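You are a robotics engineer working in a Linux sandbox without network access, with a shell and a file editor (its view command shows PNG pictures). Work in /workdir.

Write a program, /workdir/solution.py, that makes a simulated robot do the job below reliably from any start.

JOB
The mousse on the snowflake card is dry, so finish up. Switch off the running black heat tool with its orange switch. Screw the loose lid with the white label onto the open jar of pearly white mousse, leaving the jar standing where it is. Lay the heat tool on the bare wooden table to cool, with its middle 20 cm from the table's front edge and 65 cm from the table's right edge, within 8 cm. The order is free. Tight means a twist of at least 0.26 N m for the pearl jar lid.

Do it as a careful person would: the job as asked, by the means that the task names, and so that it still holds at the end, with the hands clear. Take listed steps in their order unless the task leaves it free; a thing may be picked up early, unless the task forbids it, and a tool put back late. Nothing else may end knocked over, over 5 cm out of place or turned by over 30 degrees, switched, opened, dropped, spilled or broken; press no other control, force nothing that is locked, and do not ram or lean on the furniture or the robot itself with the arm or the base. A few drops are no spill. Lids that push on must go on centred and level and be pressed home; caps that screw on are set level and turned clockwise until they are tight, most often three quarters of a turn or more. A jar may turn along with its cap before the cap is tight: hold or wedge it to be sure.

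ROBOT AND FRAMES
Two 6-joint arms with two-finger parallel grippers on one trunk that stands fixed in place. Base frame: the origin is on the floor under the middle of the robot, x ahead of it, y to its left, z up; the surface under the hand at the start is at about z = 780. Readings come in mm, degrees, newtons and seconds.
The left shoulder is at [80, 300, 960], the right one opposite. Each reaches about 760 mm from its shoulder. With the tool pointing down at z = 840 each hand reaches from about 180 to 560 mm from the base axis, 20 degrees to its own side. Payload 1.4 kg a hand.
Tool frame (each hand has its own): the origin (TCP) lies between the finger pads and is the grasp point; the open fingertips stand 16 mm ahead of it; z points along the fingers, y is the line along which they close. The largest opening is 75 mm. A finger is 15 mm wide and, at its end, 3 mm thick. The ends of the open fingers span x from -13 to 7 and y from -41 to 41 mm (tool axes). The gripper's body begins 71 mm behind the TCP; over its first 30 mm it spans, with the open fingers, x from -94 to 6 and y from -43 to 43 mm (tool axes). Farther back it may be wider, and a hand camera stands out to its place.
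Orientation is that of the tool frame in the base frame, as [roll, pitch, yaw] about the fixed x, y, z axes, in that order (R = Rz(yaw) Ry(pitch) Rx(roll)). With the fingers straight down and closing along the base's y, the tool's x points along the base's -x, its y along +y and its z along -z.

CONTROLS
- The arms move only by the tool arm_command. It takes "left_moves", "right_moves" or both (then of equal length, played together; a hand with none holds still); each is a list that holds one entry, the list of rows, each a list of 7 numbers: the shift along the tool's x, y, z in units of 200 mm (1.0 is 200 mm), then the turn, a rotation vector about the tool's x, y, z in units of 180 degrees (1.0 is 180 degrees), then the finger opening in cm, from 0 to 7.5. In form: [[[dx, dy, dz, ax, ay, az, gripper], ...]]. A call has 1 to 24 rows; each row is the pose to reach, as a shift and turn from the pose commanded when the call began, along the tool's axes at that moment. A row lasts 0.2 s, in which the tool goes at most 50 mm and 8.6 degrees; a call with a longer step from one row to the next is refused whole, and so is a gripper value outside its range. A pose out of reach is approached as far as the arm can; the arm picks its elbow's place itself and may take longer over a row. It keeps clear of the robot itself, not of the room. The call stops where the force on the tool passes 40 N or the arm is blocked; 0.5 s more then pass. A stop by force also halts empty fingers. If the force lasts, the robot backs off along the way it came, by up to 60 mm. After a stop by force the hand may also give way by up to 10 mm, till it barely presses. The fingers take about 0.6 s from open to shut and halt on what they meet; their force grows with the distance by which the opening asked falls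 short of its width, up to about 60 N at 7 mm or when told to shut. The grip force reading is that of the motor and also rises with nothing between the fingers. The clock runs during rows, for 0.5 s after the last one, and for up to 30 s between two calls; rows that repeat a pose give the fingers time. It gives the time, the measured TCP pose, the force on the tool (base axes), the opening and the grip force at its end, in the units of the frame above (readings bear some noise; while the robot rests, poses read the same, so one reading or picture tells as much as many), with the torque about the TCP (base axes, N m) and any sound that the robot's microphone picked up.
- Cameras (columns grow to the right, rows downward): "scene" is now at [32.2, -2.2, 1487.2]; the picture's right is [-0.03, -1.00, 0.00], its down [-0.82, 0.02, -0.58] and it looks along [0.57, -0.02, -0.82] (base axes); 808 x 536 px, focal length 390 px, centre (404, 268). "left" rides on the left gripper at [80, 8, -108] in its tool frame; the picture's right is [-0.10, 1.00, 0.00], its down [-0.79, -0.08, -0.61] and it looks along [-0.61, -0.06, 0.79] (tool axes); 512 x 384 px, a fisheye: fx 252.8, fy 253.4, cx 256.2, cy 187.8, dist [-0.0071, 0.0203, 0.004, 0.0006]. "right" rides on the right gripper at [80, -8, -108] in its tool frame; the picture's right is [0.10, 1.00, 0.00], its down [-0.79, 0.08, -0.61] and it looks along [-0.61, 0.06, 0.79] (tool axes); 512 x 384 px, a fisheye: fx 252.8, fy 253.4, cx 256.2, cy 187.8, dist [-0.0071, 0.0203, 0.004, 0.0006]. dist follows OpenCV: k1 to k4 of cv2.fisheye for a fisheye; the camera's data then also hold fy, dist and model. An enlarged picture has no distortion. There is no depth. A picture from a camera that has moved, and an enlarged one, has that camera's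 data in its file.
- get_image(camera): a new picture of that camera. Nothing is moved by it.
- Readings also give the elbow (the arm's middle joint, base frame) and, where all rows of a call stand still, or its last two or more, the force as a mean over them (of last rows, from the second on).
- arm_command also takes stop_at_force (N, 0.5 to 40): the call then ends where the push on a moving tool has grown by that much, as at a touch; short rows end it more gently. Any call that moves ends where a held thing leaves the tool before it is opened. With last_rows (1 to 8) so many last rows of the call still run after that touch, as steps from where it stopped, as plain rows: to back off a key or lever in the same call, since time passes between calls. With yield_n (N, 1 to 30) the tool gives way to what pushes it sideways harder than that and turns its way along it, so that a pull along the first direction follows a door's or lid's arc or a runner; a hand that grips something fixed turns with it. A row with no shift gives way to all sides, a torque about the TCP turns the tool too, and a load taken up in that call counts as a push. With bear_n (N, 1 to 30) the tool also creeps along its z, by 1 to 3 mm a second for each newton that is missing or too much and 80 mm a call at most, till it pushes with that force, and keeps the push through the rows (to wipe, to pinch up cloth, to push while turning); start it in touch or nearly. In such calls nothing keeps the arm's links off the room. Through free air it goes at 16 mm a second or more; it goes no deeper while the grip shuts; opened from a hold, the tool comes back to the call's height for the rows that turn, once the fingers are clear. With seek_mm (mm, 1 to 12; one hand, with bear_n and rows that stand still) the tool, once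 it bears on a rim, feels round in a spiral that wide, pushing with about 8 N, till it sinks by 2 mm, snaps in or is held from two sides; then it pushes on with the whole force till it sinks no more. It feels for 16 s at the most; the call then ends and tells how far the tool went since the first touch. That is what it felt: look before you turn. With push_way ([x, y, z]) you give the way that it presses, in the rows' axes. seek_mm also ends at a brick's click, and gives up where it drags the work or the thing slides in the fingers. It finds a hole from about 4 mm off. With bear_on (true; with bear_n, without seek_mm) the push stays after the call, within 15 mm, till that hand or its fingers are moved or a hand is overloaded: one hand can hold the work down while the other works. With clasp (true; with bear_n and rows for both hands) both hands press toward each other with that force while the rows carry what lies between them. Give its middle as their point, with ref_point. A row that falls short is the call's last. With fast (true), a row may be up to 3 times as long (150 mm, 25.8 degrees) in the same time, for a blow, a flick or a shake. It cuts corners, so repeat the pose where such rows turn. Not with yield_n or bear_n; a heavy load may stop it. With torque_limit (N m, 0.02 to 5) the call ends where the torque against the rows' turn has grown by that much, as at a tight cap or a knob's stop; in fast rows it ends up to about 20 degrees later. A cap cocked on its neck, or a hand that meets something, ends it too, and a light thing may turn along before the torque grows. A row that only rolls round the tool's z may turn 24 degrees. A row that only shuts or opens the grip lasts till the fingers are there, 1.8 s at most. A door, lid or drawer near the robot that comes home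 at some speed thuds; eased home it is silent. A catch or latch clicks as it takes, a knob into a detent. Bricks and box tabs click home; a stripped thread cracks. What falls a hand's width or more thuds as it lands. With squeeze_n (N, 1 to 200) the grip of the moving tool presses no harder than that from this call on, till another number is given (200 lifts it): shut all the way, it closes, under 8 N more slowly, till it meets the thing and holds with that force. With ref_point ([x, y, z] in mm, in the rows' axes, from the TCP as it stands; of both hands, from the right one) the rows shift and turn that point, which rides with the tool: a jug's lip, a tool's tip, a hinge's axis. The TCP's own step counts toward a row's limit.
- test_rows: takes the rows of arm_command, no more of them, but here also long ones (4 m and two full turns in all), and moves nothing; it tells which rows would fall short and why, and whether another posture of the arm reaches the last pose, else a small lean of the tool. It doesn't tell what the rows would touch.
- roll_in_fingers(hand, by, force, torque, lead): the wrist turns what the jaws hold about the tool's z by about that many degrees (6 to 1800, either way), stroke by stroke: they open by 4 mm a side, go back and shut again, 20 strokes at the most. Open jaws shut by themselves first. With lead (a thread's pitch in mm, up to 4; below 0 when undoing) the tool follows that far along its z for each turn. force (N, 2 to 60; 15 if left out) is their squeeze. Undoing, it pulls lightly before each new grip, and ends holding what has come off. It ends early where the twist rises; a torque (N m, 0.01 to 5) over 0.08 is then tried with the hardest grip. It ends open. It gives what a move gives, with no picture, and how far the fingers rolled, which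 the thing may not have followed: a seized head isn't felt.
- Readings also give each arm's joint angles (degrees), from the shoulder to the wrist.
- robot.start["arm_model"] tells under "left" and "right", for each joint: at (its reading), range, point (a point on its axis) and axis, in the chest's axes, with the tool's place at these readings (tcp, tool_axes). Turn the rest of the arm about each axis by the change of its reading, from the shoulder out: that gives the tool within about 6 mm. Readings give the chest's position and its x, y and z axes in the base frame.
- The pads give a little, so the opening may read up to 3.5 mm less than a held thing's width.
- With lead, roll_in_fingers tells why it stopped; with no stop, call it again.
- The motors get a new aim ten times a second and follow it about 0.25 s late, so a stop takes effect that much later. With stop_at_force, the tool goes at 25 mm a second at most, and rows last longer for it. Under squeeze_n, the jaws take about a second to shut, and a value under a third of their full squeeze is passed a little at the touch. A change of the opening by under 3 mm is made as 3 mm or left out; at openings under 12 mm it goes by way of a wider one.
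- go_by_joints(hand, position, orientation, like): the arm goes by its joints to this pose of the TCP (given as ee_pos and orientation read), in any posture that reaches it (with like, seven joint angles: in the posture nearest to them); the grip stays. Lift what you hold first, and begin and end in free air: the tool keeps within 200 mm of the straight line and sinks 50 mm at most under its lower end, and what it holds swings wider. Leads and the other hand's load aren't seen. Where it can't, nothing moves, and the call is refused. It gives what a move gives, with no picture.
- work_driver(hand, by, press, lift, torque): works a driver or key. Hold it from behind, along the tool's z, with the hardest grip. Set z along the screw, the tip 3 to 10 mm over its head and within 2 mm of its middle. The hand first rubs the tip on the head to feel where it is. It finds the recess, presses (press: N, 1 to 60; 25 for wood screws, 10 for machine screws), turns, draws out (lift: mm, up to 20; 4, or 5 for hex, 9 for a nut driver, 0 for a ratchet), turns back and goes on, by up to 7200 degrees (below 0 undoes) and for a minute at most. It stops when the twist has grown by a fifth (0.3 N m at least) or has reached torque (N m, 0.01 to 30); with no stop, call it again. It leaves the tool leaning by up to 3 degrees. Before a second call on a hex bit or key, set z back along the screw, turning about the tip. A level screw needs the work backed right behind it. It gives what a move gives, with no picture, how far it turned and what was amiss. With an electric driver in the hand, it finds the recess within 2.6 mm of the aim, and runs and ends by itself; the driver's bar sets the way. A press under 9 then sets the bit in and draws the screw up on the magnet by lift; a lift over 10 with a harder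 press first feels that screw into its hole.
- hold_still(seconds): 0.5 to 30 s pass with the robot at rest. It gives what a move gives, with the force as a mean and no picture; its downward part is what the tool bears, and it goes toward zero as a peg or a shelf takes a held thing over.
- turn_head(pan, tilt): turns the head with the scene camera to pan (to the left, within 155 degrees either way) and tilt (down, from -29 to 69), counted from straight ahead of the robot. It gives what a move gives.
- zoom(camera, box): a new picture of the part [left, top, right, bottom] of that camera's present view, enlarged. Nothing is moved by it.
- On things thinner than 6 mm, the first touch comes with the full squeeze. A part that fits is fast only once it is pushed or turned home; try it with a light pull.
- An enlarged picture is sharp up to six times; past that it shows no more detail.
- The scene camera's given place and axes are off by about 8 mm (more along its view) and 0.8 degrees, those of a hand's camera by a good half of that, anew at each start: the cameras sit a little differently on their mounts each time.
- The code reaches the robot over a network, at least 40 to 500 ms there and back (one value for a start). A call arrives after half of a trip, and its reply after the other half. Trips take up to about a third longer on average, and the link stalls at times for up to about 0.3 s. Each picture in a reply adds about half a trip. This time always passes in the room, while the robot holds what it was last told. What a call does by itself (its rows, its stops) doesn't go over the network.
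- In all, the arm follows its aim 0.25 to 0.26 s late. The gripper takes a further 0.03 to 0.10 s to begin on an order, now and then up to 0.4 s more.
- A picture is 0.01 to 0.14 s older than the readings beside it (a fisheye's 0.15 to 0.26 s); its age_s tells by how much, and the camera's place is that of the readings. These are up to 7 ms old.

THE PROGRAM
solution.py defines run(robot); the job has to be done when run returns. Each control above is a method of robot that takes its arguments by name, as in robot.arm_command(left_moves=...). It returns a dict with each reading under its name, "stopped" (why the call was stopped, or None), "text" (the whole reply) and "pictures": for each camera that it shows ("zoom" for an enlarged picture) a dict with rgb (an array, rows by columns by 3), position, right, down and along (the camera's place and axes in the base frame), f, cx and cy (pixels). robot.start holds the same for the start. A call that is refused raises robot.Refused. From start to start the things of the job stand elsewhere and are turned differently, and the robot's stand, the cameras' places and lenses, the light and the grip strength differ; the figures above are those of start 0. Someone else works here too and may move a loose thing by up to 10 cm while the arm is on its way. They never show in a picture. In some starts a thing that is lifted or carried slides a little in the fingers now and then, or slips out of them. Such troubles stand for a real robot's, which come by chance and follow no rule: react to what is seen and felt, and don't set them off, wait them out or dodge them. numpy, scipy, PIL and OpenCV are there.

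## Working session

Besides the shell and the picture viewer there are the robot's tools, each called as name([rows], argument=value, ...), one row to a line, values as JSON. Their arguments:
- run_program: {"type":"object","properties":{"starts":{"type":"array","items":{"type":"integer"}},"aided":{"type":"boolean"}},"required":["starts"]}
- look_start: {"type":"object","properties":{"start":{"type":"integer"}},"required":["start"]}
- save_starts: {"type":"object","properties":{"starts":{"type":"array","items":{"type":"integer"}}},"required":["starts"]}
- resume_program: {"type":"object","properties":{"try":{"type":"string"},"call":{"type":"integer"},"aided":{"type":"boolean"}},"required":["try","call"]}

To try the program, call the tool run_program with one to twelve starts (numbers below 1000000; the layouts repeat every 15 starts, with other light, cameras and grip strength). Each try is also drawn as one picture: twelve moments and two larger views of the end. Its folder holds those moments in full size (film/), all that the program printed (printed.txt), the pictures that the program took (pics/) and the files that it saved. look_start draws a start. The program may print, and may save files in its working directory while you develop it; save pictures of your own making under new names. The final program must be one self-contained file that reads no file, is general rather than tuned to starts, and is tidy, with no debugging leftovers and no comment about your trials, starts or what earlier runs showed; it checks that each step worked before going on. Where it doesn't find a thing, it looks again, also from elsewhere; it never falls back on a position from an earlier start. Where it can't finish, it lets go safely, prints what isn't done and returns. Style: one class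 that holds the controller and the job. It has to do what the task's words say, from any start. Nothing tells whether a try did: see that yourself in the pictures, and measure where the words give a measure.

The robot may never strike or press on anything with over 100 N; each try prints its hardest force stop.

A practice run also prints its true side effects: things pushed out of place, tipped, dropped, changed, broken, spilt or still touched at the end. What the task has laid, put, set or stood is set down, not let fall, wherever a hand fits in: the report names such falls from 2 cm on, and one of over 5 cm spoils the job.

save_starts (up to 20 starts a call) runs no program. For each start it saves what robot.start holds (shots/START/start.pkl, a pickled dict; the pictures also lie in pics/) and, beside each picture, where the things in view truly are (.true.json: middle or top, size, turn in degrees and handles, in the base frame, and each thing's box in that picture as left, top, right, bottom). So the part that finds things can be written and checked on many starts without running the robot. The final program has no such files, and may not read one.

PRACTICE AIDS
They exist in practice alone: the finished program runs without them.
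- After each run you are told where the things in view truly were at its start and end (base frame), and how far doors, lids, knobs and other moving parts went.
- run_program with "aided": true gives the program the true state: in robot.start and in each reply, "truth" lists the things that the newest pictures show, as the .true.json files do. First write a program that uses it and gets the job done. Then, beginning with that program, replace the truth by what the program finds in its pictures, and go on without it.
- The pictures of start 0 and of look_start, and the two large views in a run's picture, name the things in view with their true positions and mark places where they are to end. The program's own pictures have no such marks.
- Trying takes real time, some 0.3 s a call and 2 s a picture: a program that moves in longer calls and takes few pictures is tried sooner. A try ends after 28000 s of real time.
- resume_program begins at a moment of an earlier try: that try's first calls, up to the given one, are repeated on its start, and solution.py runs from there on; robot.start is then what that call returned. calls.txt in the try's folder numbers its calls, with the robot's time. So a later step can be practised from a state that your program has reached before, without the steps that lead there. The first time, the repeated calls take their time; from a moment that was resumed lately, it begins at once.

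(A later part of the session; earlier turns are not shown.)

```bash
cd /workdir && cat dev/final.sh && ./dev/final.sh; wc solution.py; ls runs | tail -8; cat solution.py | sed -n 1,420p
```

```text
#!/bin/bash
cd /workdir; { cat src/[0-8]*.py; printf '\n\ndef run(robot):\n    CraftJob(robot).run()\n'; } > solution.py; python3 -m py_compile solution.py; awk 'length > 120' solution.py; wc -l solution.py
1203 solution.py
 1203  7111 57963 solution.py
053_start61235
053_start81452
054_start104674
054_start13907
054_start36145
054_start48161
054_start61235
054_start81452
"""Switch off the heat tool, screw the lid onto the mousse jar and lay the heat tool down to cool.

Lengths are in mm and angles in degrees. A pose is a position and a rotation matrix in the base frame.
"""
import contextlib
import itertools
from typing import NamedTuple

import cv2
import numpy as np
from scipy.ndimage import distance_transform_edt, gaussian_filter, gaussian_filter1d, map_coordinates
from scipy.optimize import least_squares
from scipy.spatial.transform import Rotation

X, Y, Z = np.eye(3)
TABLE_Z = 780.0
GOAL_FROM_CORNER = np.array([200.0, 650.0, 0.0])

# The arms. Points of the fingers are in the tool's frame; stiffness is in N m a radian.
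JOINTS = [0, 1, 3, 4, 5, 6]
DEAD_BAND = np.array([0.15, 0.6, 0.3, 0.15, 0.18, 0.25])
STIFFNESS = np.array([80.0, 80.0, 80.0, 10.0, 10.0, 10.0])
PARKED = np.array([270.0, 400.0, 900.0])
TIP, FINGER_END, PAD = np.array([6.5, 0.0, 16.0]), np.array([1.0, 0.0, 16.0]), np.array([0.0, 0.0, 11.0])
OPEN, SQUEEZE, WRIST = 7.5, 55.0, 200.0

# The heat tool. Points are in the frame of its orange ring: x to the nozzle, z to the rocker.
TOOL_RADIUS, RING_RADIUS, RING_WIDTH = 26.0, 25.3, 5.0
TOOL_MIDDLE, WAIST, LAMP = np.array([57.0, 0.0, 0.0]), np.array([23.0, 0.0, 0.0]), np.array([-8.1, 0.0, 25.5])
PIVOT, ROCKER_TOP = np.array([21.8, 0.0, 27.0]), np.array([21.8, 0.0, 32.5])
HEEL, TOOL_WEIGHT = np.array([-25.0, 0.0, -26.0]), 3.5
ROCKER, ROCKER_ON = np.array([12.8, 6.7, 3.7]), 14.0
TOOL_PARTS = np.vstack([np.outer(np.linspace(-65, 179, 10), X), [61.0, -54.0, 0.0]])
TOOL_GIRTHS = np.array([8.0, 22.0, 26.0, 26.0, 26.0, 26.0, 26.0, 26.0, 25.0, 13.0, 3.0])

# The jar and its lid. A zone is a ring's inner radius, outer radius and weight.
JAR_RADIUS, JAR_HEIGHT, THREAD_PITCH = 35.0, 30.0, 4.0
LID_RADIUS, LID_HEIGHT, LABEL_RADIUS = 36.5, 13.5, 29.2
LABEL_ZONES = [(25.7, 28.9, 1.0), (30.1, 34.2, -1.0)]
MOUSSE_ZONES = [(0.0, 30.0, 1.0), (33.0, 40.0, -1.0)]
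RIM_ZONES = [(29.0, 30.2, -0.55), (30.2, 31.8, 1.0), (31.8, 32.8, -0.45)]
LID_LEAN, LID_PUSH, HOOK_TILT, STROKE = 10.0, 35.0, 8.0, 75.0
SEAL_TWIST, TIGHT = 0.11, 0.26


def unit(v):
    return v / np.linalg.norm(v, axis=-1, keepdims=True)


def turn(axis, degrees):
    return Rotation.from_rotvec(np.asarray(axis, float) * degrees, degrees=True).as_matrix()


def rotvec(R):
    return Rotation.from_matrix(R).as_rotvec(degrees=True)


def heading(v):
    return np.degrees(np.arctan2(v[1], v[0]))


def pointing(yaw, lean=0.0):
    """Fingers down, closing across the heading yaw, their tips leaning out along it."""
    return turn(Z, yaw) @ turn(Y, -lean) @ np.diag([-1.0, 1.0, -1.0])


def tilting(start, end):
    """The least turn that takes one direction to another."""
    return Rotation.align_vectors([end], [start])[0].as_matrix()


def angle_between(a, b):
    return np.degrees(np.arccos(np.clip(unit(a) @ unit(b), -1, 1)))


def camera_axes(pic):
    return Rotation.from_matrix(np.array([pic["right"], pic["down"], pic["along"]]).T).as_matrix()


def project(pic, points):
    """Pixels of points in the base frame."""
    c = (np.asarray(points, float) - pic["position"]) @ camera_axes(pic)
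    xy = c[..., :2] / np.maximum(c[..., 2:], 1e-3)
    if pic.get("model") == "fisheye":
        r = np.linalg.norm(xy, axis=-1, keepdims=True) + 1e-9
        angle = np.arctan(r)
        xy = xy / r * angle * np.polyval([*pic["dist"][::-1], 1.0], angle ** 2)
    return xy * [pic["f"], pic.get("fy", pic["f"])] + [pic["cx"], pic["cy"]]


def rays(pic, pixels):
    """Directions of pixels of a picture without distortion."""
    xy = (np.asarray(pixels, float) - [pic["cx"], pic["cy"]]) / pic["f"]
    return np.concatenate([xy, np.ones_like(xy[..., :1])], -1) @ camera_axes(pic).T


def on_plane(pic, pixels, point, normal=Z):
    d = rays(pic, pixels)
    eye = np.asarray(pic["position"], float)
    return eye + d * (((point - eye) @ normal) / (d @ normal))[..., None]


def sample(image, pixels):
    return map_coordinates(image, [pixels[..., 1] - 0.5, pixels[..., 0] - 0.5], order=1, mode="nearest")


def on_side(hand, point):
    """A point of the robot's left side, or its mirror image for the right hand."""
    return np.array(point, float) * [1, 1 if hand == "left" else -1, 1]


class Unfinished(Exception):
    """A step of the job could not be done."""


class Mishap(Exception):
    """Something went amiss that calls for a fresh look and another go."""


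class Cramped(Mishap):
    """A push was not begun because the arm's aim would lie in the robot's own body."""


class Lid(NamedTuple):
    """The lid as seen: the middle of its label and the label's normal."""
    top: np.ndarray
    up: np.ndarray


def flat_view(pic, origin, u, v, us, vs):
    """The picture resampled on a plane: rows run along u, columns along v."""
    pixels = project(pic, origin + us[:, None, None] * u + vs[None, :, None] * v).astype(np.float32) - 0.5
    return cv2.remap(pic["rgb"], pixels[..., 0], pixels[..., 1], cv2.INTER_LINEAR).astype(np.float32)


def edge_place(profile, places):
    """Where a profile falls most steeply, to a fraction of a step."""
    slope = -gaussian_filter1d(profile, 1.5, order=1, mode="nearest")
    weight = np.clip(slope - 0.5 * slope.max(), 0, None)
    return weight @ places / (weight.sum() + 1e-9)


def find_fingertip(pic, p, R, side, opening):
    """The inner front corner of a fingertip as it appears in the tool's frame, or None."""
    step = 0.125
    xs, ys = np.arange(-20, 30, step), np.arange(-18, 22, step)
    flat = flat_view(pic, p + R @ [TIP[0], side * opening / 2, TIP[2]], R[:, 0], side * R[:, 1], xs, ys)[..., 0]
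    x, y = np.meshgrid(np.arange(-8, 4, step), np.arange(-4, 11, step), indexing="ij")
    finger = (x < 0) & (y > 0) & (y < 3.5 - 0.7 * x)
    fit = cv2.matchTemplate(flat, (~finger).astype(np.float32), cv2.TM_CCOEFF_NORMED)
    i, k = np.array(np.unravel_index(fit.argmax(), fit.shape)) + [64, 32]
    if fit.max() < 0.85:
        return None
    across = edge_place(flat[i - 56:i - 16, k - 16:k + 16].mean(0), ys[k - 16:k + 16])
    ahead = edge_place(-flat[i - 16:i + 16, k + 14:k + 22].mean(1), xs[i - 16:i + 16])
    return TIP + [ahead, side * (across + opening / 2), 0.0]


def circle_axes(normal):
    a = unit(np.cross(Y, normal))
    return a, np.cross(normal, a)


def level_view(pic, near, normal, reach, step):
    """The logarithm of a square flat view round a point, so that contrasts don't depend on the light."""
    grid = np.arange(-int(reach / step), int(reach / step) + 1) * step
    return np.log(flat_view(pic, near, *circle_axes(normal), grid, grid) + 10)


def match_ring(pic, image, near, normal, step, zones, depths=(0.0,)):
    """Search a level view for a ring pattern, as it would look at these depths behind the view's plane.

    Gives each depth's contrast and centre, the best first.
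    """
    eye, (a, b) = np.asarray(pic["position"], float), circle_axes(normal)
    half = int(1.2 * zones[-1][1] / step)
    found = []
    for depth in depths:
        scale = 1 + depth / ((eye - near) @ normal)
        r = np.hypot(*np.mgrid[-half:half + 1, -half:half + 1]) * step * scale
        rings = [((r > inner) & (r < outer), weight) for inner, outer, weight in zones]
        pattern = sum(ring * weight / max(ring.sum(), 1) for ring, weight in rings)
        fit = cv2.matchTemplate(image, pattern.astype(np.float32), cv2.TM_CCORR)
        along, across = (np.array(np.unravel_index(fit.argmax(), fit.shape)) - len(fit) // 2) * step
        found.append((fit.max(), eye + (near + along * a + across * b - eye) * scale))
    return sorted(found, key=lambda entry: -entry[0])


def fit_label(pic, centre, normal):
    """Refine centre and normal of the lid's round label from its outline; None where it doesn't fit."""
    grey = gaussian_filter(pic["rgb"].astype(np.float32).mean(2), 0.8)
    angles = np.linspace(0, 2 * np.pi, 240, endpoint=False)[:, None]
    for span in (3.0, 2.0, 1.0):
        a, b = circle_axes(normal)
        spokes, radii = np.cos(angles) * a + np.sin(angles) * b, LABEL_RADIUS + np.linspace(-span, span, 61)
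        values = sample(grey, project(pic, centre + spokes[:, None] * radii[:, None]))
        slope = -gaussian_filter1d(values, 2, axis=1, order=1, mode="nearest")
        peak, at = slope.max(1), slope.argmax(1)
        weight = np.clip(slope - 0.5 * peak[:, None], 0, None) * (np.abs(np.arange(61) - at[:, None]) < 15)
        clear = (peak > 0.35 * np.percentile(peak, 80)) & (at > 2) & (at < 58)
        if clear.mean() < 0.4:
            return None
        pixels = project(pic, centre + spokes * (weight @ radii / (weight.sum(1) + 1e-9))[:, None])[clear]

        def tilted(x):
            return unit(normal + (x[3] * a + x[4] * b) / 30)

        def misfit(x):
            return np.linalg.norm(on_plane(pic, pixels, x[:3], tilted(x)) - x[:3], axis=1) - LABEL_RADIUS

        fit = least_squares(misfit, np.r_[centre, 0, 0], loss="cauchy", f_scale=0.1)
        centre, normal = fit.x[:3], tilted(fit.x)
    return Lid(centre, normal) if np.sum(np.abs(fit.fun) < 0.25) > 0.55 * len(angles) else None


def find_label(pic, near, normal=Z, least=0.4):
    """The lid, whose label is expected near a point and is so much whiter than its border at least; or None."""
    for reach in (52, 70, 100, 170):
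        flat = whiteness(level_view(pic, near, normal, reach, 0.5))
        for contrast, centre in match_ring(pic, flat, near, normal, 0.5, LABEL_ZONES, np.arange(-32, 21, 4))[:4]:
            found = fit_label(pic, centre, normal) if contrast > least else None
            if found is not None:
                return found
    return None


def whiteness(flat):
    return flat.min(2)


def greyness(flat):
    """How far the colours of a level view depart from wood toward grey."""
    blue = flat[..., 2] - flat[..., :2].mean(2)
    return (blue - np.percentile(blue, 15)).clip(0, 0.28)


def find_rim(pic, near, normal=Z):
    """Centre of the jar's mouth, which is expected near a point; or None."""
    flat = greyness(level_view(pic, near, normal, 100, 1.0))
    contrast, near = match_ring(pic, flat, near, normal, 1.0, MOUSSE_ZONES)[0]
    if contrast < 0.08:
        return None
    flat = level_view(pic, near, normal, 55, 0.25)[..., 2]
    flat = np.minimum(flat, np.percentile(flat, 99))
    contrast, centre = match_ring(pic, flat, near, normal, 0.25, RIM_ZONES, np.arange(-14, 14.5, 0.7))[0]
    return centre if contrast > 0.1 else None


class HeatTool(NamedTuple):
    """The heat tool as seen: centre and axes (x to the nozzle, z to the rocker) of its orange ring."""
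    centre: np.ndarray
    frame: np.ndarray
    rocker_angle: float
    running: bool

    def at(self, point):
        return self.centre + point @ self.frame.T


def orangeness(rgb):
    red, green, blue = np.moveaxis(np.log(rgb + 10.0), -1, 0)
    return np.minimum(red - green, 2 * (green - blue)).clip(0, 0.7)


def orange_spot(pic):
    """Row and column of a close-up's chief orange patch, in shares of the picture's size."""
    score = gaussian_filter(orangeness(pic["rgb"]) ** 2, len(pic["rgb"]) / 28)
    return np.array(np.unravel_index(score.argmax(), score.shape)) / score.shape


def heat_tool_candidates(pic):
    """Places in a wide picture where something orange lies on something black, the likeliest first."""
    xs, ys, height = np.arange(200.0, 900, 2), np.arange(-600.0, 600, 2), TABLE_Z + 2 * TOOL_RADIUS + 8
    flat = flat_view(pic, height * Z, X, Y, xs, ys)
    colour, round_about = gaussian_filter(orangeness(flat), 2.5), gaussian_filter(np.log(flat.max(2) + 10), 9)
    return peaks(colour * (np.percentile(round_about, 90) - round_about).clip(0, 1.0), xs, ys, height, 4)


def orange_outlines(pic):
    """The outlines of the orange patches of a picture, in pixels."""
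    rgb = gaussian_filter(pic["rgb"].astype(np.float32), (0.8, 0.8, 0))
    red, green, blue = np.moveaxis(np.log(rgb + 10), -1, 0)
    strength = (rgb[..., 0] - rgb[..., 2]) * ((red - green > 0.26) & (red - blue > 0.48))
    mask = strength > np.maximum(0.5 * cv2.dilate(strength, np.ones((7, 7))), 12)
    mask = cv2.resize(mask.astype(np.float32), None, fx=2, fy=2) > 0.45
    outlines = cv2.findContours(mask.astype(np.uint8), cv2.RETR_EXTERNAL, cv2.CHAIN_APPROX_NONE)[0]
    return [(line[::len(line) // 200 + 1, 0] + 0.5) / 2 for line in outlines if cv2.contourArea(line) > 200]


def distances_to_lines(points, starts, ends):
    step, offset = ends - starts, points[:, None] - starts
    along = ((offset * step).sum(2) / ((step ** 2).sum(1) + 1e-9)).clip(0, 1)
    return np.linalg.norm(offset - along[..., None] * step, axis=2).min(1)


def fit_heat_tool(pic, ring, rocker, centre, yaw, doubt):
    """Fit the heat tool to the outlines of its ring and rocker; the height of centre is known within doubt."""
    eye, angles = np.asarray(pic["position"], float), np.radians(np.arange(-180, 181, 6))
    spokes = np.stack([0 * angles, np.sin(angles), np.cos(angles)], 1)
    scale = np.linalg.norm(eye - centre) / pic["f"]

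    def pose(x):
        return x[:3], turn(Z, x[3]) @ turn(Y, x[4]) @ turn(X, x[5])

    def misfit(x, soft):
        (c, R), tipped = pose(x), turn(Y, x[6])
        facing = (spokes[:-1] + spokes[1:]) @ R.T @ (eye - c) > 2 * RING_RADIUS - 16
        edges = np.array([project(pic, c + (RING_RADIUS * spokes + s * RING_WIDTH / 2 * X) @ R.T) for s in (1, -1)])
        top = ROCKER * [[1, 1, 1], [1, -1, 1], [-1, -1, 1], [-1, 1, 1]] @ tipped.T
        box = project(pic, c + (PIVOT + np.vstack([top, top - np.outer(top[:, 2] - 1, tipped @ Z)])) @ R.T)
        hull = box[cv2.convexHull(box.astype(np.float32), returnPoints=False)[:, 0]]
        off = np.r_[distances_to_lines(ring, np.vstack(edges[:, :-1][:, facing]), np.vstack(edges[:, 1:][:, facing])),
                    distances_to_lines(rocker, hull, np.roll(hull, 1, 0))] * scale
        priors = (c[2] - centre[2]) / doubt, x[4] / 2, x[5] / 10, x[6] / ROCKER_ON - 0.5
        return np.r_[np.sqrt(np.log1p((off / soft) ** 2)), priors]

    guess, x = np.r_[centre, yaw, 0, 0, ROCKER_ON / 2], np.zeros(7)
    for soft in (6.0, 1.5, 0.5):
        x = least_squares(lambda change: misfit(guess + change, soft), x, max_nfev=40).x
    strayed, x = np.linalg.norm(x[:4]) > 55, guess + x
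    close = misfit(x, 0.9)[:-4] < 0.83
    if strayed or min(close[:len(ring)].mean(), close[len(ring):].mean()) < 0.55:
        return None
    return HeatTool(*pose(x), x[6], lamp_lit(pic, *pose(x)))


def find_heat_tool(pic, height, doubt):
    """The heat tool, whose axis is expected at this height within doubt; or None."""
    outlines = orange_outlines(pic)
    shapes = [on_plane(pic, outline, (height + PIVOT[2] + 2) * Z) for outline in outlines]
    sizes = [sorted(cv2.minAreaRect(shape[:, :2].astype(np.float32))[1]) for shape in shapes]
    for i, k in itertools.permutations(range(len(outlines)), 2):
        middle = shapes[i].mean(0)
        gaps = np.linalg.norm(shapes[k] - middle, axis=1)
        if 8 < sizes[i][0] < 28 and 14 < sizes[i][1] < 60 and sizes[k][1] > 28 and 7 < gaps.min() < 42:
            ahead = unit(middle - shapes[k][gaps < gaps.min() + 3].mean(0))
            centre = middle - PIVOT[0] * ahead - (PIVOT[2] + 2) * Z
            found = fit_heat_tool(pic, outlines[k], outlines[i], centre, heading(ahead), doubt)
            if found is not None:
                return found
    return None


def lamp_lit(pic, centre, frame):
    """Whether the heat tool's pilot lamp shines."""
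    grid = np.arange(-4, 4.1, 0.25)
    flat = gaussian_filter(flat_view(pic, centre + frame @ LAMP, frame[:, 0], frame[:, 1], grid, grid)[..., 1], 3)
    return flat.max() > 170


def peaks(score, xs, ys, height, count):
    """The places of the highest separate peaks of a map."""
    places = []
    for _ in range(count):
        i, k = np.unravel_index(score.argmax(), score.shape)
        places.append(np.array([xs[i], ys[k], height]))
        score = np.where(np.hypot(xs[:, None] - xs[i], ys - ys[k]) < 55, -np.inf, score)
    return places


def disc_candidates(pic, height, measure, inner, outer):
    """Places in a wide picture where measure is higher within inner than all round at outer, the likeliest first."""
    xs, ys = np.arange(130.0, 720, 2), np.arange(-500.0, 500, 2)
    image = measure(np.log(flat_view(pic, height * Z, X, Y, xs, ys) + 10))
    i, k = np.mgrid[-25:26, -25:26] * 2.0
    r, sector = np.hypot(i, k), np.floor(np.arctan2(k, i) / np.pi * 4) % 8

    def mean_over(area):
        return cv2.filter2D(image, -1, (area / area.sum()).astype(np.float32))

    steps = [mean_over((sector == n) & (r < inner)) - mean_over((sector == n) & (np.abs(r - outer) < 3))
             for n in range(8)]
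    return peaks(np.sort(steps, 0)[:5].mean(0), xs, ys, height, 4)


def find_table_corner(pic):
    """The table's front right corner and the table's axes (away from the robot, to the left, up), or None."""
    step, found = 4.0, []
    us, vs = np.arange(0.0, 1150, step), np.arange(-1250.0, 0, step)
    for yaw in range(-15, 16):
        axes = turn(Z, yaw)
        flat = np.log(flat_view(pic, TABLE_Z * Z, axes[:, 0], axes[:, 1], us, vs) + 10)
        off = flat - np.median(flat[(us > 280) & (us < 420)][:, vs > -220], axis=(0, 1))
        wood = np.exp(-(off[..., 1].clip(None, 0) / 0.35) ** 2 - ((off[..., 0] - off[..., 2]) / 0.16) ** 2)
        front = gaussian_filter1d(wood, 1.5, axis=0, order=1).clip(0)[:, vs > -750].mean(1) * (us < 400)
        right = gaussian_filter1d(wood, 1.5, axis=1, order=1).clip(0)[us > us[front.argmax()]].mean(0) * (vs < -450)
        corner = axes @ [us[front.argmax()], vs[right.argmax()], TABLE_Z]
        found.append((front.max() + right.max(), min(front.max(), right.max()), corner, axes))
    _, weakest, corner, axes = max(found, key=lambda entry: entry[0])
    return (corner, axes) if weakest > 0.025 else None


def clearance_map(pic, middle, ignored):
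    """A function that tells how far points near middle lie from anything but bare wood and thin cord.

    What hides the table within a tool's radius of the ignored points doesn't count.
    """
    step = 2.0
    grid = np.arange(-360, 361, step)

    def cells(points):
        return ((points - middle)[..., 1::-1] - grid[0]) / step

    flat = np.log(gaussian_filter(flat_view(pic, middle, X, Y, grid, grid), (1, 1, 0)) + 10)
    warmth, near = flat[..., 0] - flat[..., 2], np.abs(grid) < 120
    taken = (warmth < np.percentile(warmth[near][:, near], 70) - 0.2).astype(np.uint8)
    hidden = np.zeros_like(taken)
    cv2.polylines(hidden, [cells(on_plane(pic, project(pic, ignored), middle)).astype(np.int32)], False, 1,
                  int(2 * (TOOL_RADIUS + 10) / step))
    taken = taken[tuple(distance_transform_edt(hidden, return_distances=False, return_indices=True))]
    taken = cv2.morphologyEx(taken, cv2.MORPH_OPEN, cv2.getStructuringElement(cv2.MORPH_ELLIPSE, (9, 9)))
    room = distance_transform_edt(1 - taken) * step
    return lambda points: sample(room, cells(points) + 0.5)


class CraftJob:
    def __init__(self, robot):
        self.robot = robot
        self.state = dict(robot.start)
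        self.views = dict(robot.start["pictures"])
```

```bash
cd /workdir && sed -n 420,830p solution.py
```

```text
        self.views = dict(robot.start["pictures"])
        self.chain = {hand: self.read_chain(hand) for hand in ("left", "right")}
        self.slack = {hand: np.zeros(6) for hand in self.chain}
        self.grip = {hand: OPEN for hand in self.chain}
        self.aim = {hand: self.joints(hand) for hand in self.chain}
        self.mounts = {hand: self.read_mount(hand) for hand in self.chain}
        self.calibrated = set()
        self.goal = self.room = self.jar = None
        self.laid = self.seated = False
        self.torques = []

    # ---------------------------------------------------------------- kinematics

    def read_chain(self, hand):
        model, chest = self.state["arm_model"][hand], np.array(self.state["chest position"])
        chain = {key: np.array(model[key], float)[JOINTS] for key in ("at", "range", "point", "axis")}
        chain.update(point=chain["point"] + chest, axis=unit(chain["axis"]), tcp=np.array(model["tcp"]) + chest,
                     tool=Rotation.from_matrix(np.array(model["tool_axes"]).T).as_matrix())
        return chain

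    def read_mount(self, hand):
        (p, R), pic = self.pose(hand), self.views[hand]
        return (pic["position"] - p) @ R, R.T @ camera_axes(pic)

    def forward(self, hand, q):
        """Tool pose and Jacobian at these joint angles."""
        chain, R, t, axes, points = self.chain[hand], np.eye(3), np.zeros(3), [], []
        for axis, point, angle in zip(chain["axis"], chain["point"], np.radians(q - chain["at"])):
            axes.append(R @ axis)
            points.append(R @ point + t)
            step = cv2.Rodrigues(axis * angle)[0]
            t, R = t + R @ (point - step @ point), R @ step
        p = R @ chain["tcp"] + t
        return p, R @ chain["tool"], np.vstack([np.cross(axes, p - np.array(points)).T, 200 * np.array(axes).T])

    def inverse(self, hand, p, R, q):
        """Joint angles near q for this pose, and by how much they miss it."""
        for _ in range(40):
            p_now, R_now, J = self.forward(hand, q)
            error = np.r_[p - p_now, 200 * np.radians(rotvec(R @ R_now.T))]
            if np.linalg.norm(error) < 0.01:
                break
            step = np.degrees(np.linalg.solve(J.T @ J + 4 * np.eye(6), J.T @ error))
            q = q + step / max(1.0, np.abs(step).max() / 15)
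        return q, np.linalg.norm(error)

    def reaches(self, hand, p, R, elbow=28.0):
        chain = self.chain[hand]
        q, miss = self.inverse(hand, p, R, chain["at"])
        inside = np.all((q > chain["range"][:, 0] + 4) & (q < chain["range"][:, 1] - 4))
        return miss < 0.5 and inside and q[2] > elbow

    def pose(self, hand):
        return (np.array(self.state[hand + "_ee_pos"], float),
                Rotation.from_euler("xyz", self.state[hand + "_orientation"], degrees=True).as_matrix())

    def joints(self, hand):
        return self.inverse(hand, *self.pose(hand), np.array(self.state[hand + "_joint angles"])[JOINTS])[0]

    def width(self, hand):
        return self.state[hand + "_grip_width"]

    def force(self, hand):
        return np.array(self.state.get(hand + "_mean force", self.state[hand + "_wrist_force"]), float)

    def torque(self, hand):
        return np.array(self.state[hand + "_torque"], float)

    def azimuth(self, hand, point):
        """The heading of a point from the axis round which the arm swings."""
        return heading(point - self.chain[hand]["point"][0])

    # ---------------------------------------------------------------- motion

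    def take(self, reply):
        self.state = {**{key: value for key, value in self.state.items() if "mean force" not in key}, **reply}
        return reply

    def moves(self, hand, steps):
        """The rows of a call. Each step is a shift in mm and a turn in degrees, in the tool's axes."""
        return {hand + "_moves": [[[*(np.asarray(shift) / 200).tolist(), *(np.asarray(angle) / 180).tolist(),
                                    float(self.grip[hand])] for shift, angle in steps]]}

    def send(self, hand, steps, **options):
        return self.take(self.robot.arm_command(**self.moves(hand, steps), **options))

    def steps(self, hand, start, aims):
        p0, R0, _ = self.forward(hand, start)
        return [((p - p0) @ R0, rotvec(R0.T @ R)) for p, R, _ in (self.forward(hand, aim) for aim in aims)]

    def allows(self, hand, aims):
        """Whether the robot would take these aims; it refuses those that lie too near its own body."""
        moves = self.moves(hand, self.steps(hand, self.aim[hand], aims))
        return "fall short" not in self.robot.test_rows(**moves)["text"]

    def steer(self, hand, start, aims, rest):
        """Send the joints' aims on from start through aims, in steps that a row can take; a stop is a mishap."""
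        path = [start]
        for aim in aims + aims[-1:] * rest:
            shift, angle = np.linalg.norm(self.steps(hand, path[-1], [aim])[0], axis=1)
            path += list(np.linspace(path[-1], aim, int(max(shift / 40, angle / 7.7)) + 2)[1:])
        for first in range(0, len(path) - 1, 24):
            start, *part = path[first:first + 25]
            stopped = self.send(hand, self.steps(hand, start, part))["stopped"]
            q = self.joints(hand)
            aim = self.strained(hand, q, -self.force(hand), -1000 * self.torque(hand)) if stopped else part[-1]
            self.aim[hand], self.slack[hand] = aim, np.clip(aim - q, -DEAD_BAND, DEAD_BAND)
            if stopped:
                raise Mishap(f"the {hand} hand was stopped: {stopped}")

    def follow(self, hand, poses):
        """Lead the tool through poses, aiming each joint ahead by its dead band."""
        for first in range(0, len(poses), 22):
            q, slack, aims = self.joints(hand), self.slack[hand], []
            start = q + slack
            for p, R in poses[first:first + 22]:
                ahead = self.inverse(hand, p, R, q)[0]
                q, slack = ahead, np.clip(slack + 12 * (ahead - q), -DEAD_BAND, DEAD_BAND)
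                aims.append(q + slack)
            self.steer(hand, start, aims, 1)

    def strained(self, hand, q, force, torque):
        """The aims by which the soft joints, standing at q, make the tool exert a force and a torque (N mm)."""
        return q + np.degrees(self.forward(hand, q)[2].T @ np.r_[force, torque / 200] / 1000 / STIFFNESS)

    def bear(self, hand, poses, forces, point):
        """Lead the tool through poses while a point of it exerts these forces."""
        q, aims = self.joints(hand), []
        for (p, R), force in zip(poses, forces):
            q = self.inverse(hand, p, R, q)[0]
            aims.append(self.strained(hand, q, force, np.cross(R @ point, force)))
        if not self.allows(hand, aims):
            raise Cramped(f"the {hand} arm has no room to push")
        self.steer(hand, self.aim[hand], aims, 3)

    def relax(self, hand):
        """End a push by drawing the joints' aims back to where the joints are."""
        q = self.joints(hand)
        if np.any(np.abs(self.aim[hand] - q) > DEAD_BAND + 1.0):
            self.steer(hand, self.aim[hand], list(np.linspace(self.aim[hand], q, 5)[1:]), 3)

    def move(self, hand, p, R=None, pace=25.0):
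        """Go straight to a pose, at most pace mm a row."""
        p0, R0 = self.pose(hand)
        angle = np.zeros(3) if R is None else rotvec(R @ R0.T)
        count = int(max(np.linalg.norm(p - p0) / pace, np.linalg.norm(angle) / 6.0)) + 1
        shares = np.arange(1, count + 1) / count
        self.follow(hand, [(p0 + s * (p - p0), turn(angle, s) @ R0) for s in shares])

    def settle(self, hand, p, R, within=1.0, pace=25.0):
        """Go to a pose and correct till the readings agree with it."""
        for _ in range(4):
            self.move(hand, p, R, pace)
            p_now, R_now = self.pose(hand)
            if np.linalg.norm(p - p_now) < within and np.linalg.norm(rotvec(R @ R_now.T)) < max(within, 0.7):
                break

    def set_grip(self, hand, opening, **options):
        self.grip[hand] = opening
        self.send(hand, [(np.zeros(3), np.zeros(3))] * 2, **options)
        return self.width(hand)

    # ---------------------------------------------------------------- pictures

    def view(self, camera):
        """The data of a camera as it now stands."""
        if camera == "scene":
            return self.views[camera]
        (p, R), (place, axes) = self.pose(camera), self.mounts[camera]
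        right, down, along = (R @ axes).T
        return {**self.views[camera], "position": p + R @ place, "right": right, "down": down, "along": along}

    def turn_head(self, pan, tilt):
        self.take(self.robot.turn_head(pan=float(pan), tilt=float(tilt)))
        return self.survey()

    def survey(self):
        self.views["scene"] = self.robot.get_image(camera="scene")["pictures"]["scene"]
        return self.views["scene"]

    def zoom(self, camera, point, radius):
        """An enlarged picture of what lies within radius of a point."""
        view = self.view(camera)
        rows, columns = view["rgb"].shape[:2]
        half = min(view["f"] * np.arctan(radius / np.linalg.norm(point - view["position"])), rows / 2 - 1)
        u, v = np.clip(project(view, point), half, [columns - half, rows - half])
        box = [int(round(edge)) for edge in (u - half, v - half, u + half, v + half)]
        return self.robot.zoom(camera=camera, box=box)["pictures"]["zoom"]

    def close_up(self, camera, point, radius):
        """An enlarged picture, with the camera's place corrected."""
        return {**self.zoom(camera, point, radius), "position": self.view(camera)["position"]}

    def calibrate(self, hand):
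        """Correct the place of a hand's camera by where it sees the fingertips."""
        for spot in ([270, 330, 880], [250, 240, 870], [300, 380, 870], [330, 270, 890]):
            if hand in self.calibrated:
                return
            self.move(hand, on_side(hand, spot), pointing(0))
            p, R = self.pose(hand)
            pic = self.close_up(hand, p + R @ TIP, 62)
            tips = [find_fingertip(pic, p, R, finger, self.width(hand)) for finger in (1, -1)]
            if tips[0] is not None and tips[1] is not None:
                place, axes = self.mounts[hand]
                corrected = TIP - self.width(hand) / (tips[0][1] - tips[1][1]) * (np.mean(tips, 0) - place)
                if np.linalg.norm(corrected - place) < 20 and abs(tips[0][0] - tips[1][0]) < 2.5:
                    self.mounts[hand] = corrected, axes
                    self.calibrated.add(hand)

    def wide_views(self):
        """Wide pictures of the table, one after the other: from the head, then from the hands."""
        for pan in (0, -25, 25):
            yield "scene", self.turn_head(pan, 55)
        for hand in ("right", "left"):
            self.move(hand, on_side(hand, [380, 170, 1000]), pointing(-25 if hand == "left" else 25, 15))
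            yield hand, self.robot.get_image(camera=hand)["pictures"][hand]
            self.park(hand)

    def spot(self, name, candidates, radius, recognise):
        """Enlarge the candidates of one wide view after the other till the thing is recognised."""
        for camera, pic in self.wide_views():
            for place in candidates(pic):
                found = recognise(self.close_up(camera, place, radius), place)
                if found is not None:
                    return found
        raise Unfinished(f"{name} is not to be seen")

    def park(self, hand):
        """Raise a hand and draw it back to its own side, out of the head camera's way."""
        p, R = self.pose(hand)
        parked = on_side(hand, PARKED)
        if np.linalg.norm(p - parked) > 15:
            if p[2] < 880:
                self.move(hand, p - R[:, 2] * min((885 - p[2]) / -R[2, 2], 110), R, pace=15)
            self.move(hand, parked, pointing(0))

    def set_down(self, hand):
        """Lower the hand till what it holds rests on something, and ease off."""
        lags = []
        p, R = self.pose(hand)
        while len(lags) < (2 if p[2] < TABLE_Z + 42 else 4) and p[2] > TABLE_Z:
            self.move(hand, p - 6 * Z, R, pace=2.5)
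            lag = 6 - (p[2] - self.pose(hand)[0][2])
            lags = lags + [lag] if lag > 3.5 else []
            p, R = self.pose(hand)
        self.send(hand, [(0.8 * sum(lags) * R[2], np.zeros(3))] * 2)

    def holds(self, hand):
        return self.grip[hand] == 0 and self.width(hand) > 30

    def let_go(self, hand):
        """Set down whatever a hand holds, open it and park it."""
        self.relax(hand)
        if self.holds(hand):
            self.set_down(hand)
        if self.grip[hand] != OPEN:
            self.set_grip(hand, OPEN)
        self.park(hand)

    # ---------------------------------------------------------------- the heat tool

    def spot_heat_tool(self):
        return self.spot("the heat tool", heat_tool_candidates, 75,
                         lambda pic, _: find_heat_tool(pic, TABLE_Z + TOOL_RADIUS + 3, 4))

    def handy_yaw(self, point, direction):
        """The heading of a line, taken the way round that suits the right arm at this point."""
        azimuth = self.azimuth("right", point)
        return azimuth + (heading(direction) - azimuth + 90) % 180 - 90

    def waist_pose(self, tool, away):
        """The right hand's pose that straddles the heat tool, leaning as far as reach demands."""
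        target = tool.at(WAIST)
        for lean in range(34, 52, 2):
            R = pointing(self.handy_yaw(target, tool.frame[:, 0]), lean)
            if self.reaches("right", target, R, 46):
                return target + away * unit(Z - R[:, 2]), R
        raise Unfinished("the heat tool is out of reach")

    def rocker_pose(self, tool, away):
        """The right hand's pose that has one fingertip on each end of the rocker, leaning as far as reach demands."""
        across = self.handy_yaw(tool.centre, tool.frame[:, 1])
        level = turn(tool.frame[:, 1], -2.0 * np.sign(tool.rocker_angle)) @ tilting(Z, tool.frame[:, 2])
        for lean in range(0, 31, 3):
            R = level @ pointing(across, lean)
            p = tool.at(ROCKER_TOP + away * Z) - R @ FINGER_END
            if self.reaches("right", p, R):
                return p, R
        raise Unfinished("the switch is out of reach")

    def look_at_heat_tool(self, tool):
        for radius in (55, 130):
            found = find_heat_tool(self.close_up("right", tool.at(PIVOT / 2), radius), tool.centre[2], 20)
            if found is not None:
                return found
        raise Mishap("the hand's camera doesn't show the heat tool")

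    def home_in(self, tool, pose, distances):
        """Come nearer to a pose at the heat tool by steps, following the tool with the hand's camera."""
        for away in distances:
            for _ in range(3):
                self.settle("right", *pose(tool, away), within=away / 12)
                before, tool = tool, self.look_at_heat_tool(tool)
                if np.linalg.norm(tool.centre - before.centre) < away / 4:
                    break
        return tool

    def level_rocker(self, tool, push):
        """Press the rocker into its middle position; the second fingertip keeps it from going beyond."""
        self.settle("right", *self.rocker_pose(tool, 6), within=1.0, pace=5)
        p, R = self.rocker_pose(tool, 1.5)
        way = -tool.frame @ turn(Y, 6.0 * np.sign(tool.rocker_angle)) @ Z
        self.bear("right", [(p, R)] * 2, np.outer([1.0, 2.0], way), FINGER_END)
        self.bear("right", [(p, R)] * 5, np.outer(np.linspace(2, push, 6)[1:], way), FINGER_END)
        self.bear("right", [(p, R)] * 5, np.outer(np.linspace(push, 0, 6)[1:], way), FINGER_END)
        self.move("right", *self.rocker_pose(tool, 22), pace=8)

    def switch_off(self):
        """One go at switching the heat tool off; True if it is seen to be off."""
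        tool = self.spot_heat_tool()
        if not tool.running:
            return True
        self.calibrate("right")
        self.move("right", *self.rocker_pose(tool, 80))
        self.set_grip("right", 1.4)
        tool = self.home_in(tool, self.rocker_pose, (50,))
        for push in (12, 16, 21, 26, 32):
            tool = self.home_in(tool, self.rocker_pose, (22,))
            if not tool.running:
                break
            self.level_rocker(tool, push)
        self.let_go("right")
        return False

    def find_goal(self):
        """The place on the table where the heat tool's middle belongs."""
        for pan, tilt in ((-45, 48), (-60, 42), (-30, 55)):
            found = find_table_corner(self.turn_head(pan, tilt))
            if found is not None:
                return found[0] + found[1] @ GOAL_FROM_CORNER
        raise Unfinished("the table's edges are not to be seen")

    def choose_bed(self, frame, R):
        """The place near the goal, and the turn of the heat tool, that leave the most bare wood round it."""
        beds = []
        for angle in range(-90, 91, 6):
            turned = turn(Z, angle)
            if all(self.reaches("right", self.goal + turned @ frame @ (WAIST - TOOL_MIDDLE) + height * Z, turned @ R)
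                   for height in (20, 90)):
                for shift in itertools.product(range(-24, 25, 8), range(-24, 25, 8), (0,)):
                    gaps = self.room(self.goal + shift + (TOOL_PARTS - TOOL_MIDDLE) @ (turned @ frame).T) - TOOL_GIRTHS
                    cost = np.sum((65 - gaps).clip(0) ** 2) + np.sum(np.square(shift)) + 2 * abs(angle)
                    beds.append((cost, self.goal + shift, angle))
        if not beds:
            raise Unfinished("the heat tool's place is out of reach")
        return min(beds, key=lambda bed: bed[0])[1:]

    def held_rocker(self):
        """Where the rocker of the held heat tool lies across the hand camera's view."""
        return 2 * 55 * orange_spot(self.zoom("right", self.pose("right")[0], 55))

    def carry_heat_tool(self, spotted):
        """Take the heat tool by its waist, raise its nozzle off the card first, carry it low and set it down."""
        self.move("right", *self.waist_pose(spotted, 120))
        tool = self.home_in(spotted, self.waist_pose, (85, 45))
        p, R = self.waist_pose(tool, 0)
        middle = tool.at(TOOL_MIDDLE)
        bed, angle = self.choose_bed(tool.frame, R)
        unmoved = np.linalg.norm(tool.centre - spotted.centre) < 35
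        shift = (bed - (spotted.at(TOOL_MIDDLE) if unmoved else middle)) * [1, 1, 0]
        self.settle("right", p, R, within=2.5, pace=8)
        if abs(self.set_grip("right", 0, squeeze_n=SQUEEZE) - 2 * TOOL_RADIUS) > 6:
            raise Mishap("the fingers missed the heat tool")
        (p, R), heel, rocker = self.pose("right"), tool.at(HEEL), self.held_rocker()

        def check_hold():
            if np.linalg.norm(self.held_rocker() - rocker) > 7:
                raise Mishap("the heat tool has slid in the fingers")

        def carried(share, pitch, lift):
            raised, turned = turn(tool.frame[:, 1], -pitch), turn(Z, share * angle)
            return (middle + share * shift + lift * Z + turned @ (heel + raised @ (p - heel) - middle),
                    turned @ raised @ R)

        self.bear("right", [carried(0, pitch, 0) for pitch in (1, 2.5, 4, 5.5)],
                  np.outer([0.4, 0.7, 1, 1], TOOL_WEIGHT * Z), (middle - p) @ R)
        self.settle("right", *carried(0, 6, 16), within=5, pace=4)
        shares = np.linspace(0, 1, int(max(np.linalg.norm(shift) / 12, abs(angle) / 3)) + 2)[1:]
        for leg in np.array_split(shares, len(shares) // 6 + 1):
            check_hold()
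            self.follow("right", [carried(share, 6, 16) for share in leg])
        check_hold()
        self.move("right", *carried(1, 1.5, 6), pace=4)
        self.let_go("right")

    def lay_heat_tool(self):
        """One go at laying the heat tool in its place; True if it is seen to lie there."""
        if self.goal is None:
            self.goal = self.find_goal()
        tool = self.spot_heat_tool()
        if self.laid and np.linalg.norm((tool.at(TOOL_MIDDLE) - self.goal)[:2]) < 48:
            if np.all(self.room(tool.at(TOOL_PARTS)) > TOOL_GIRTHS):
                return True
        self.laid = False
        self.room = clearance_map(self.turn_head(-15, 58), self.goal, tool.at(TOOL_PARTS[:-1]))
        self.calibrate("right")
        self.carry_heat_tool(tool)
        self.laid = True
        return False

    # ---------------------------------------------------------------- the lid
```

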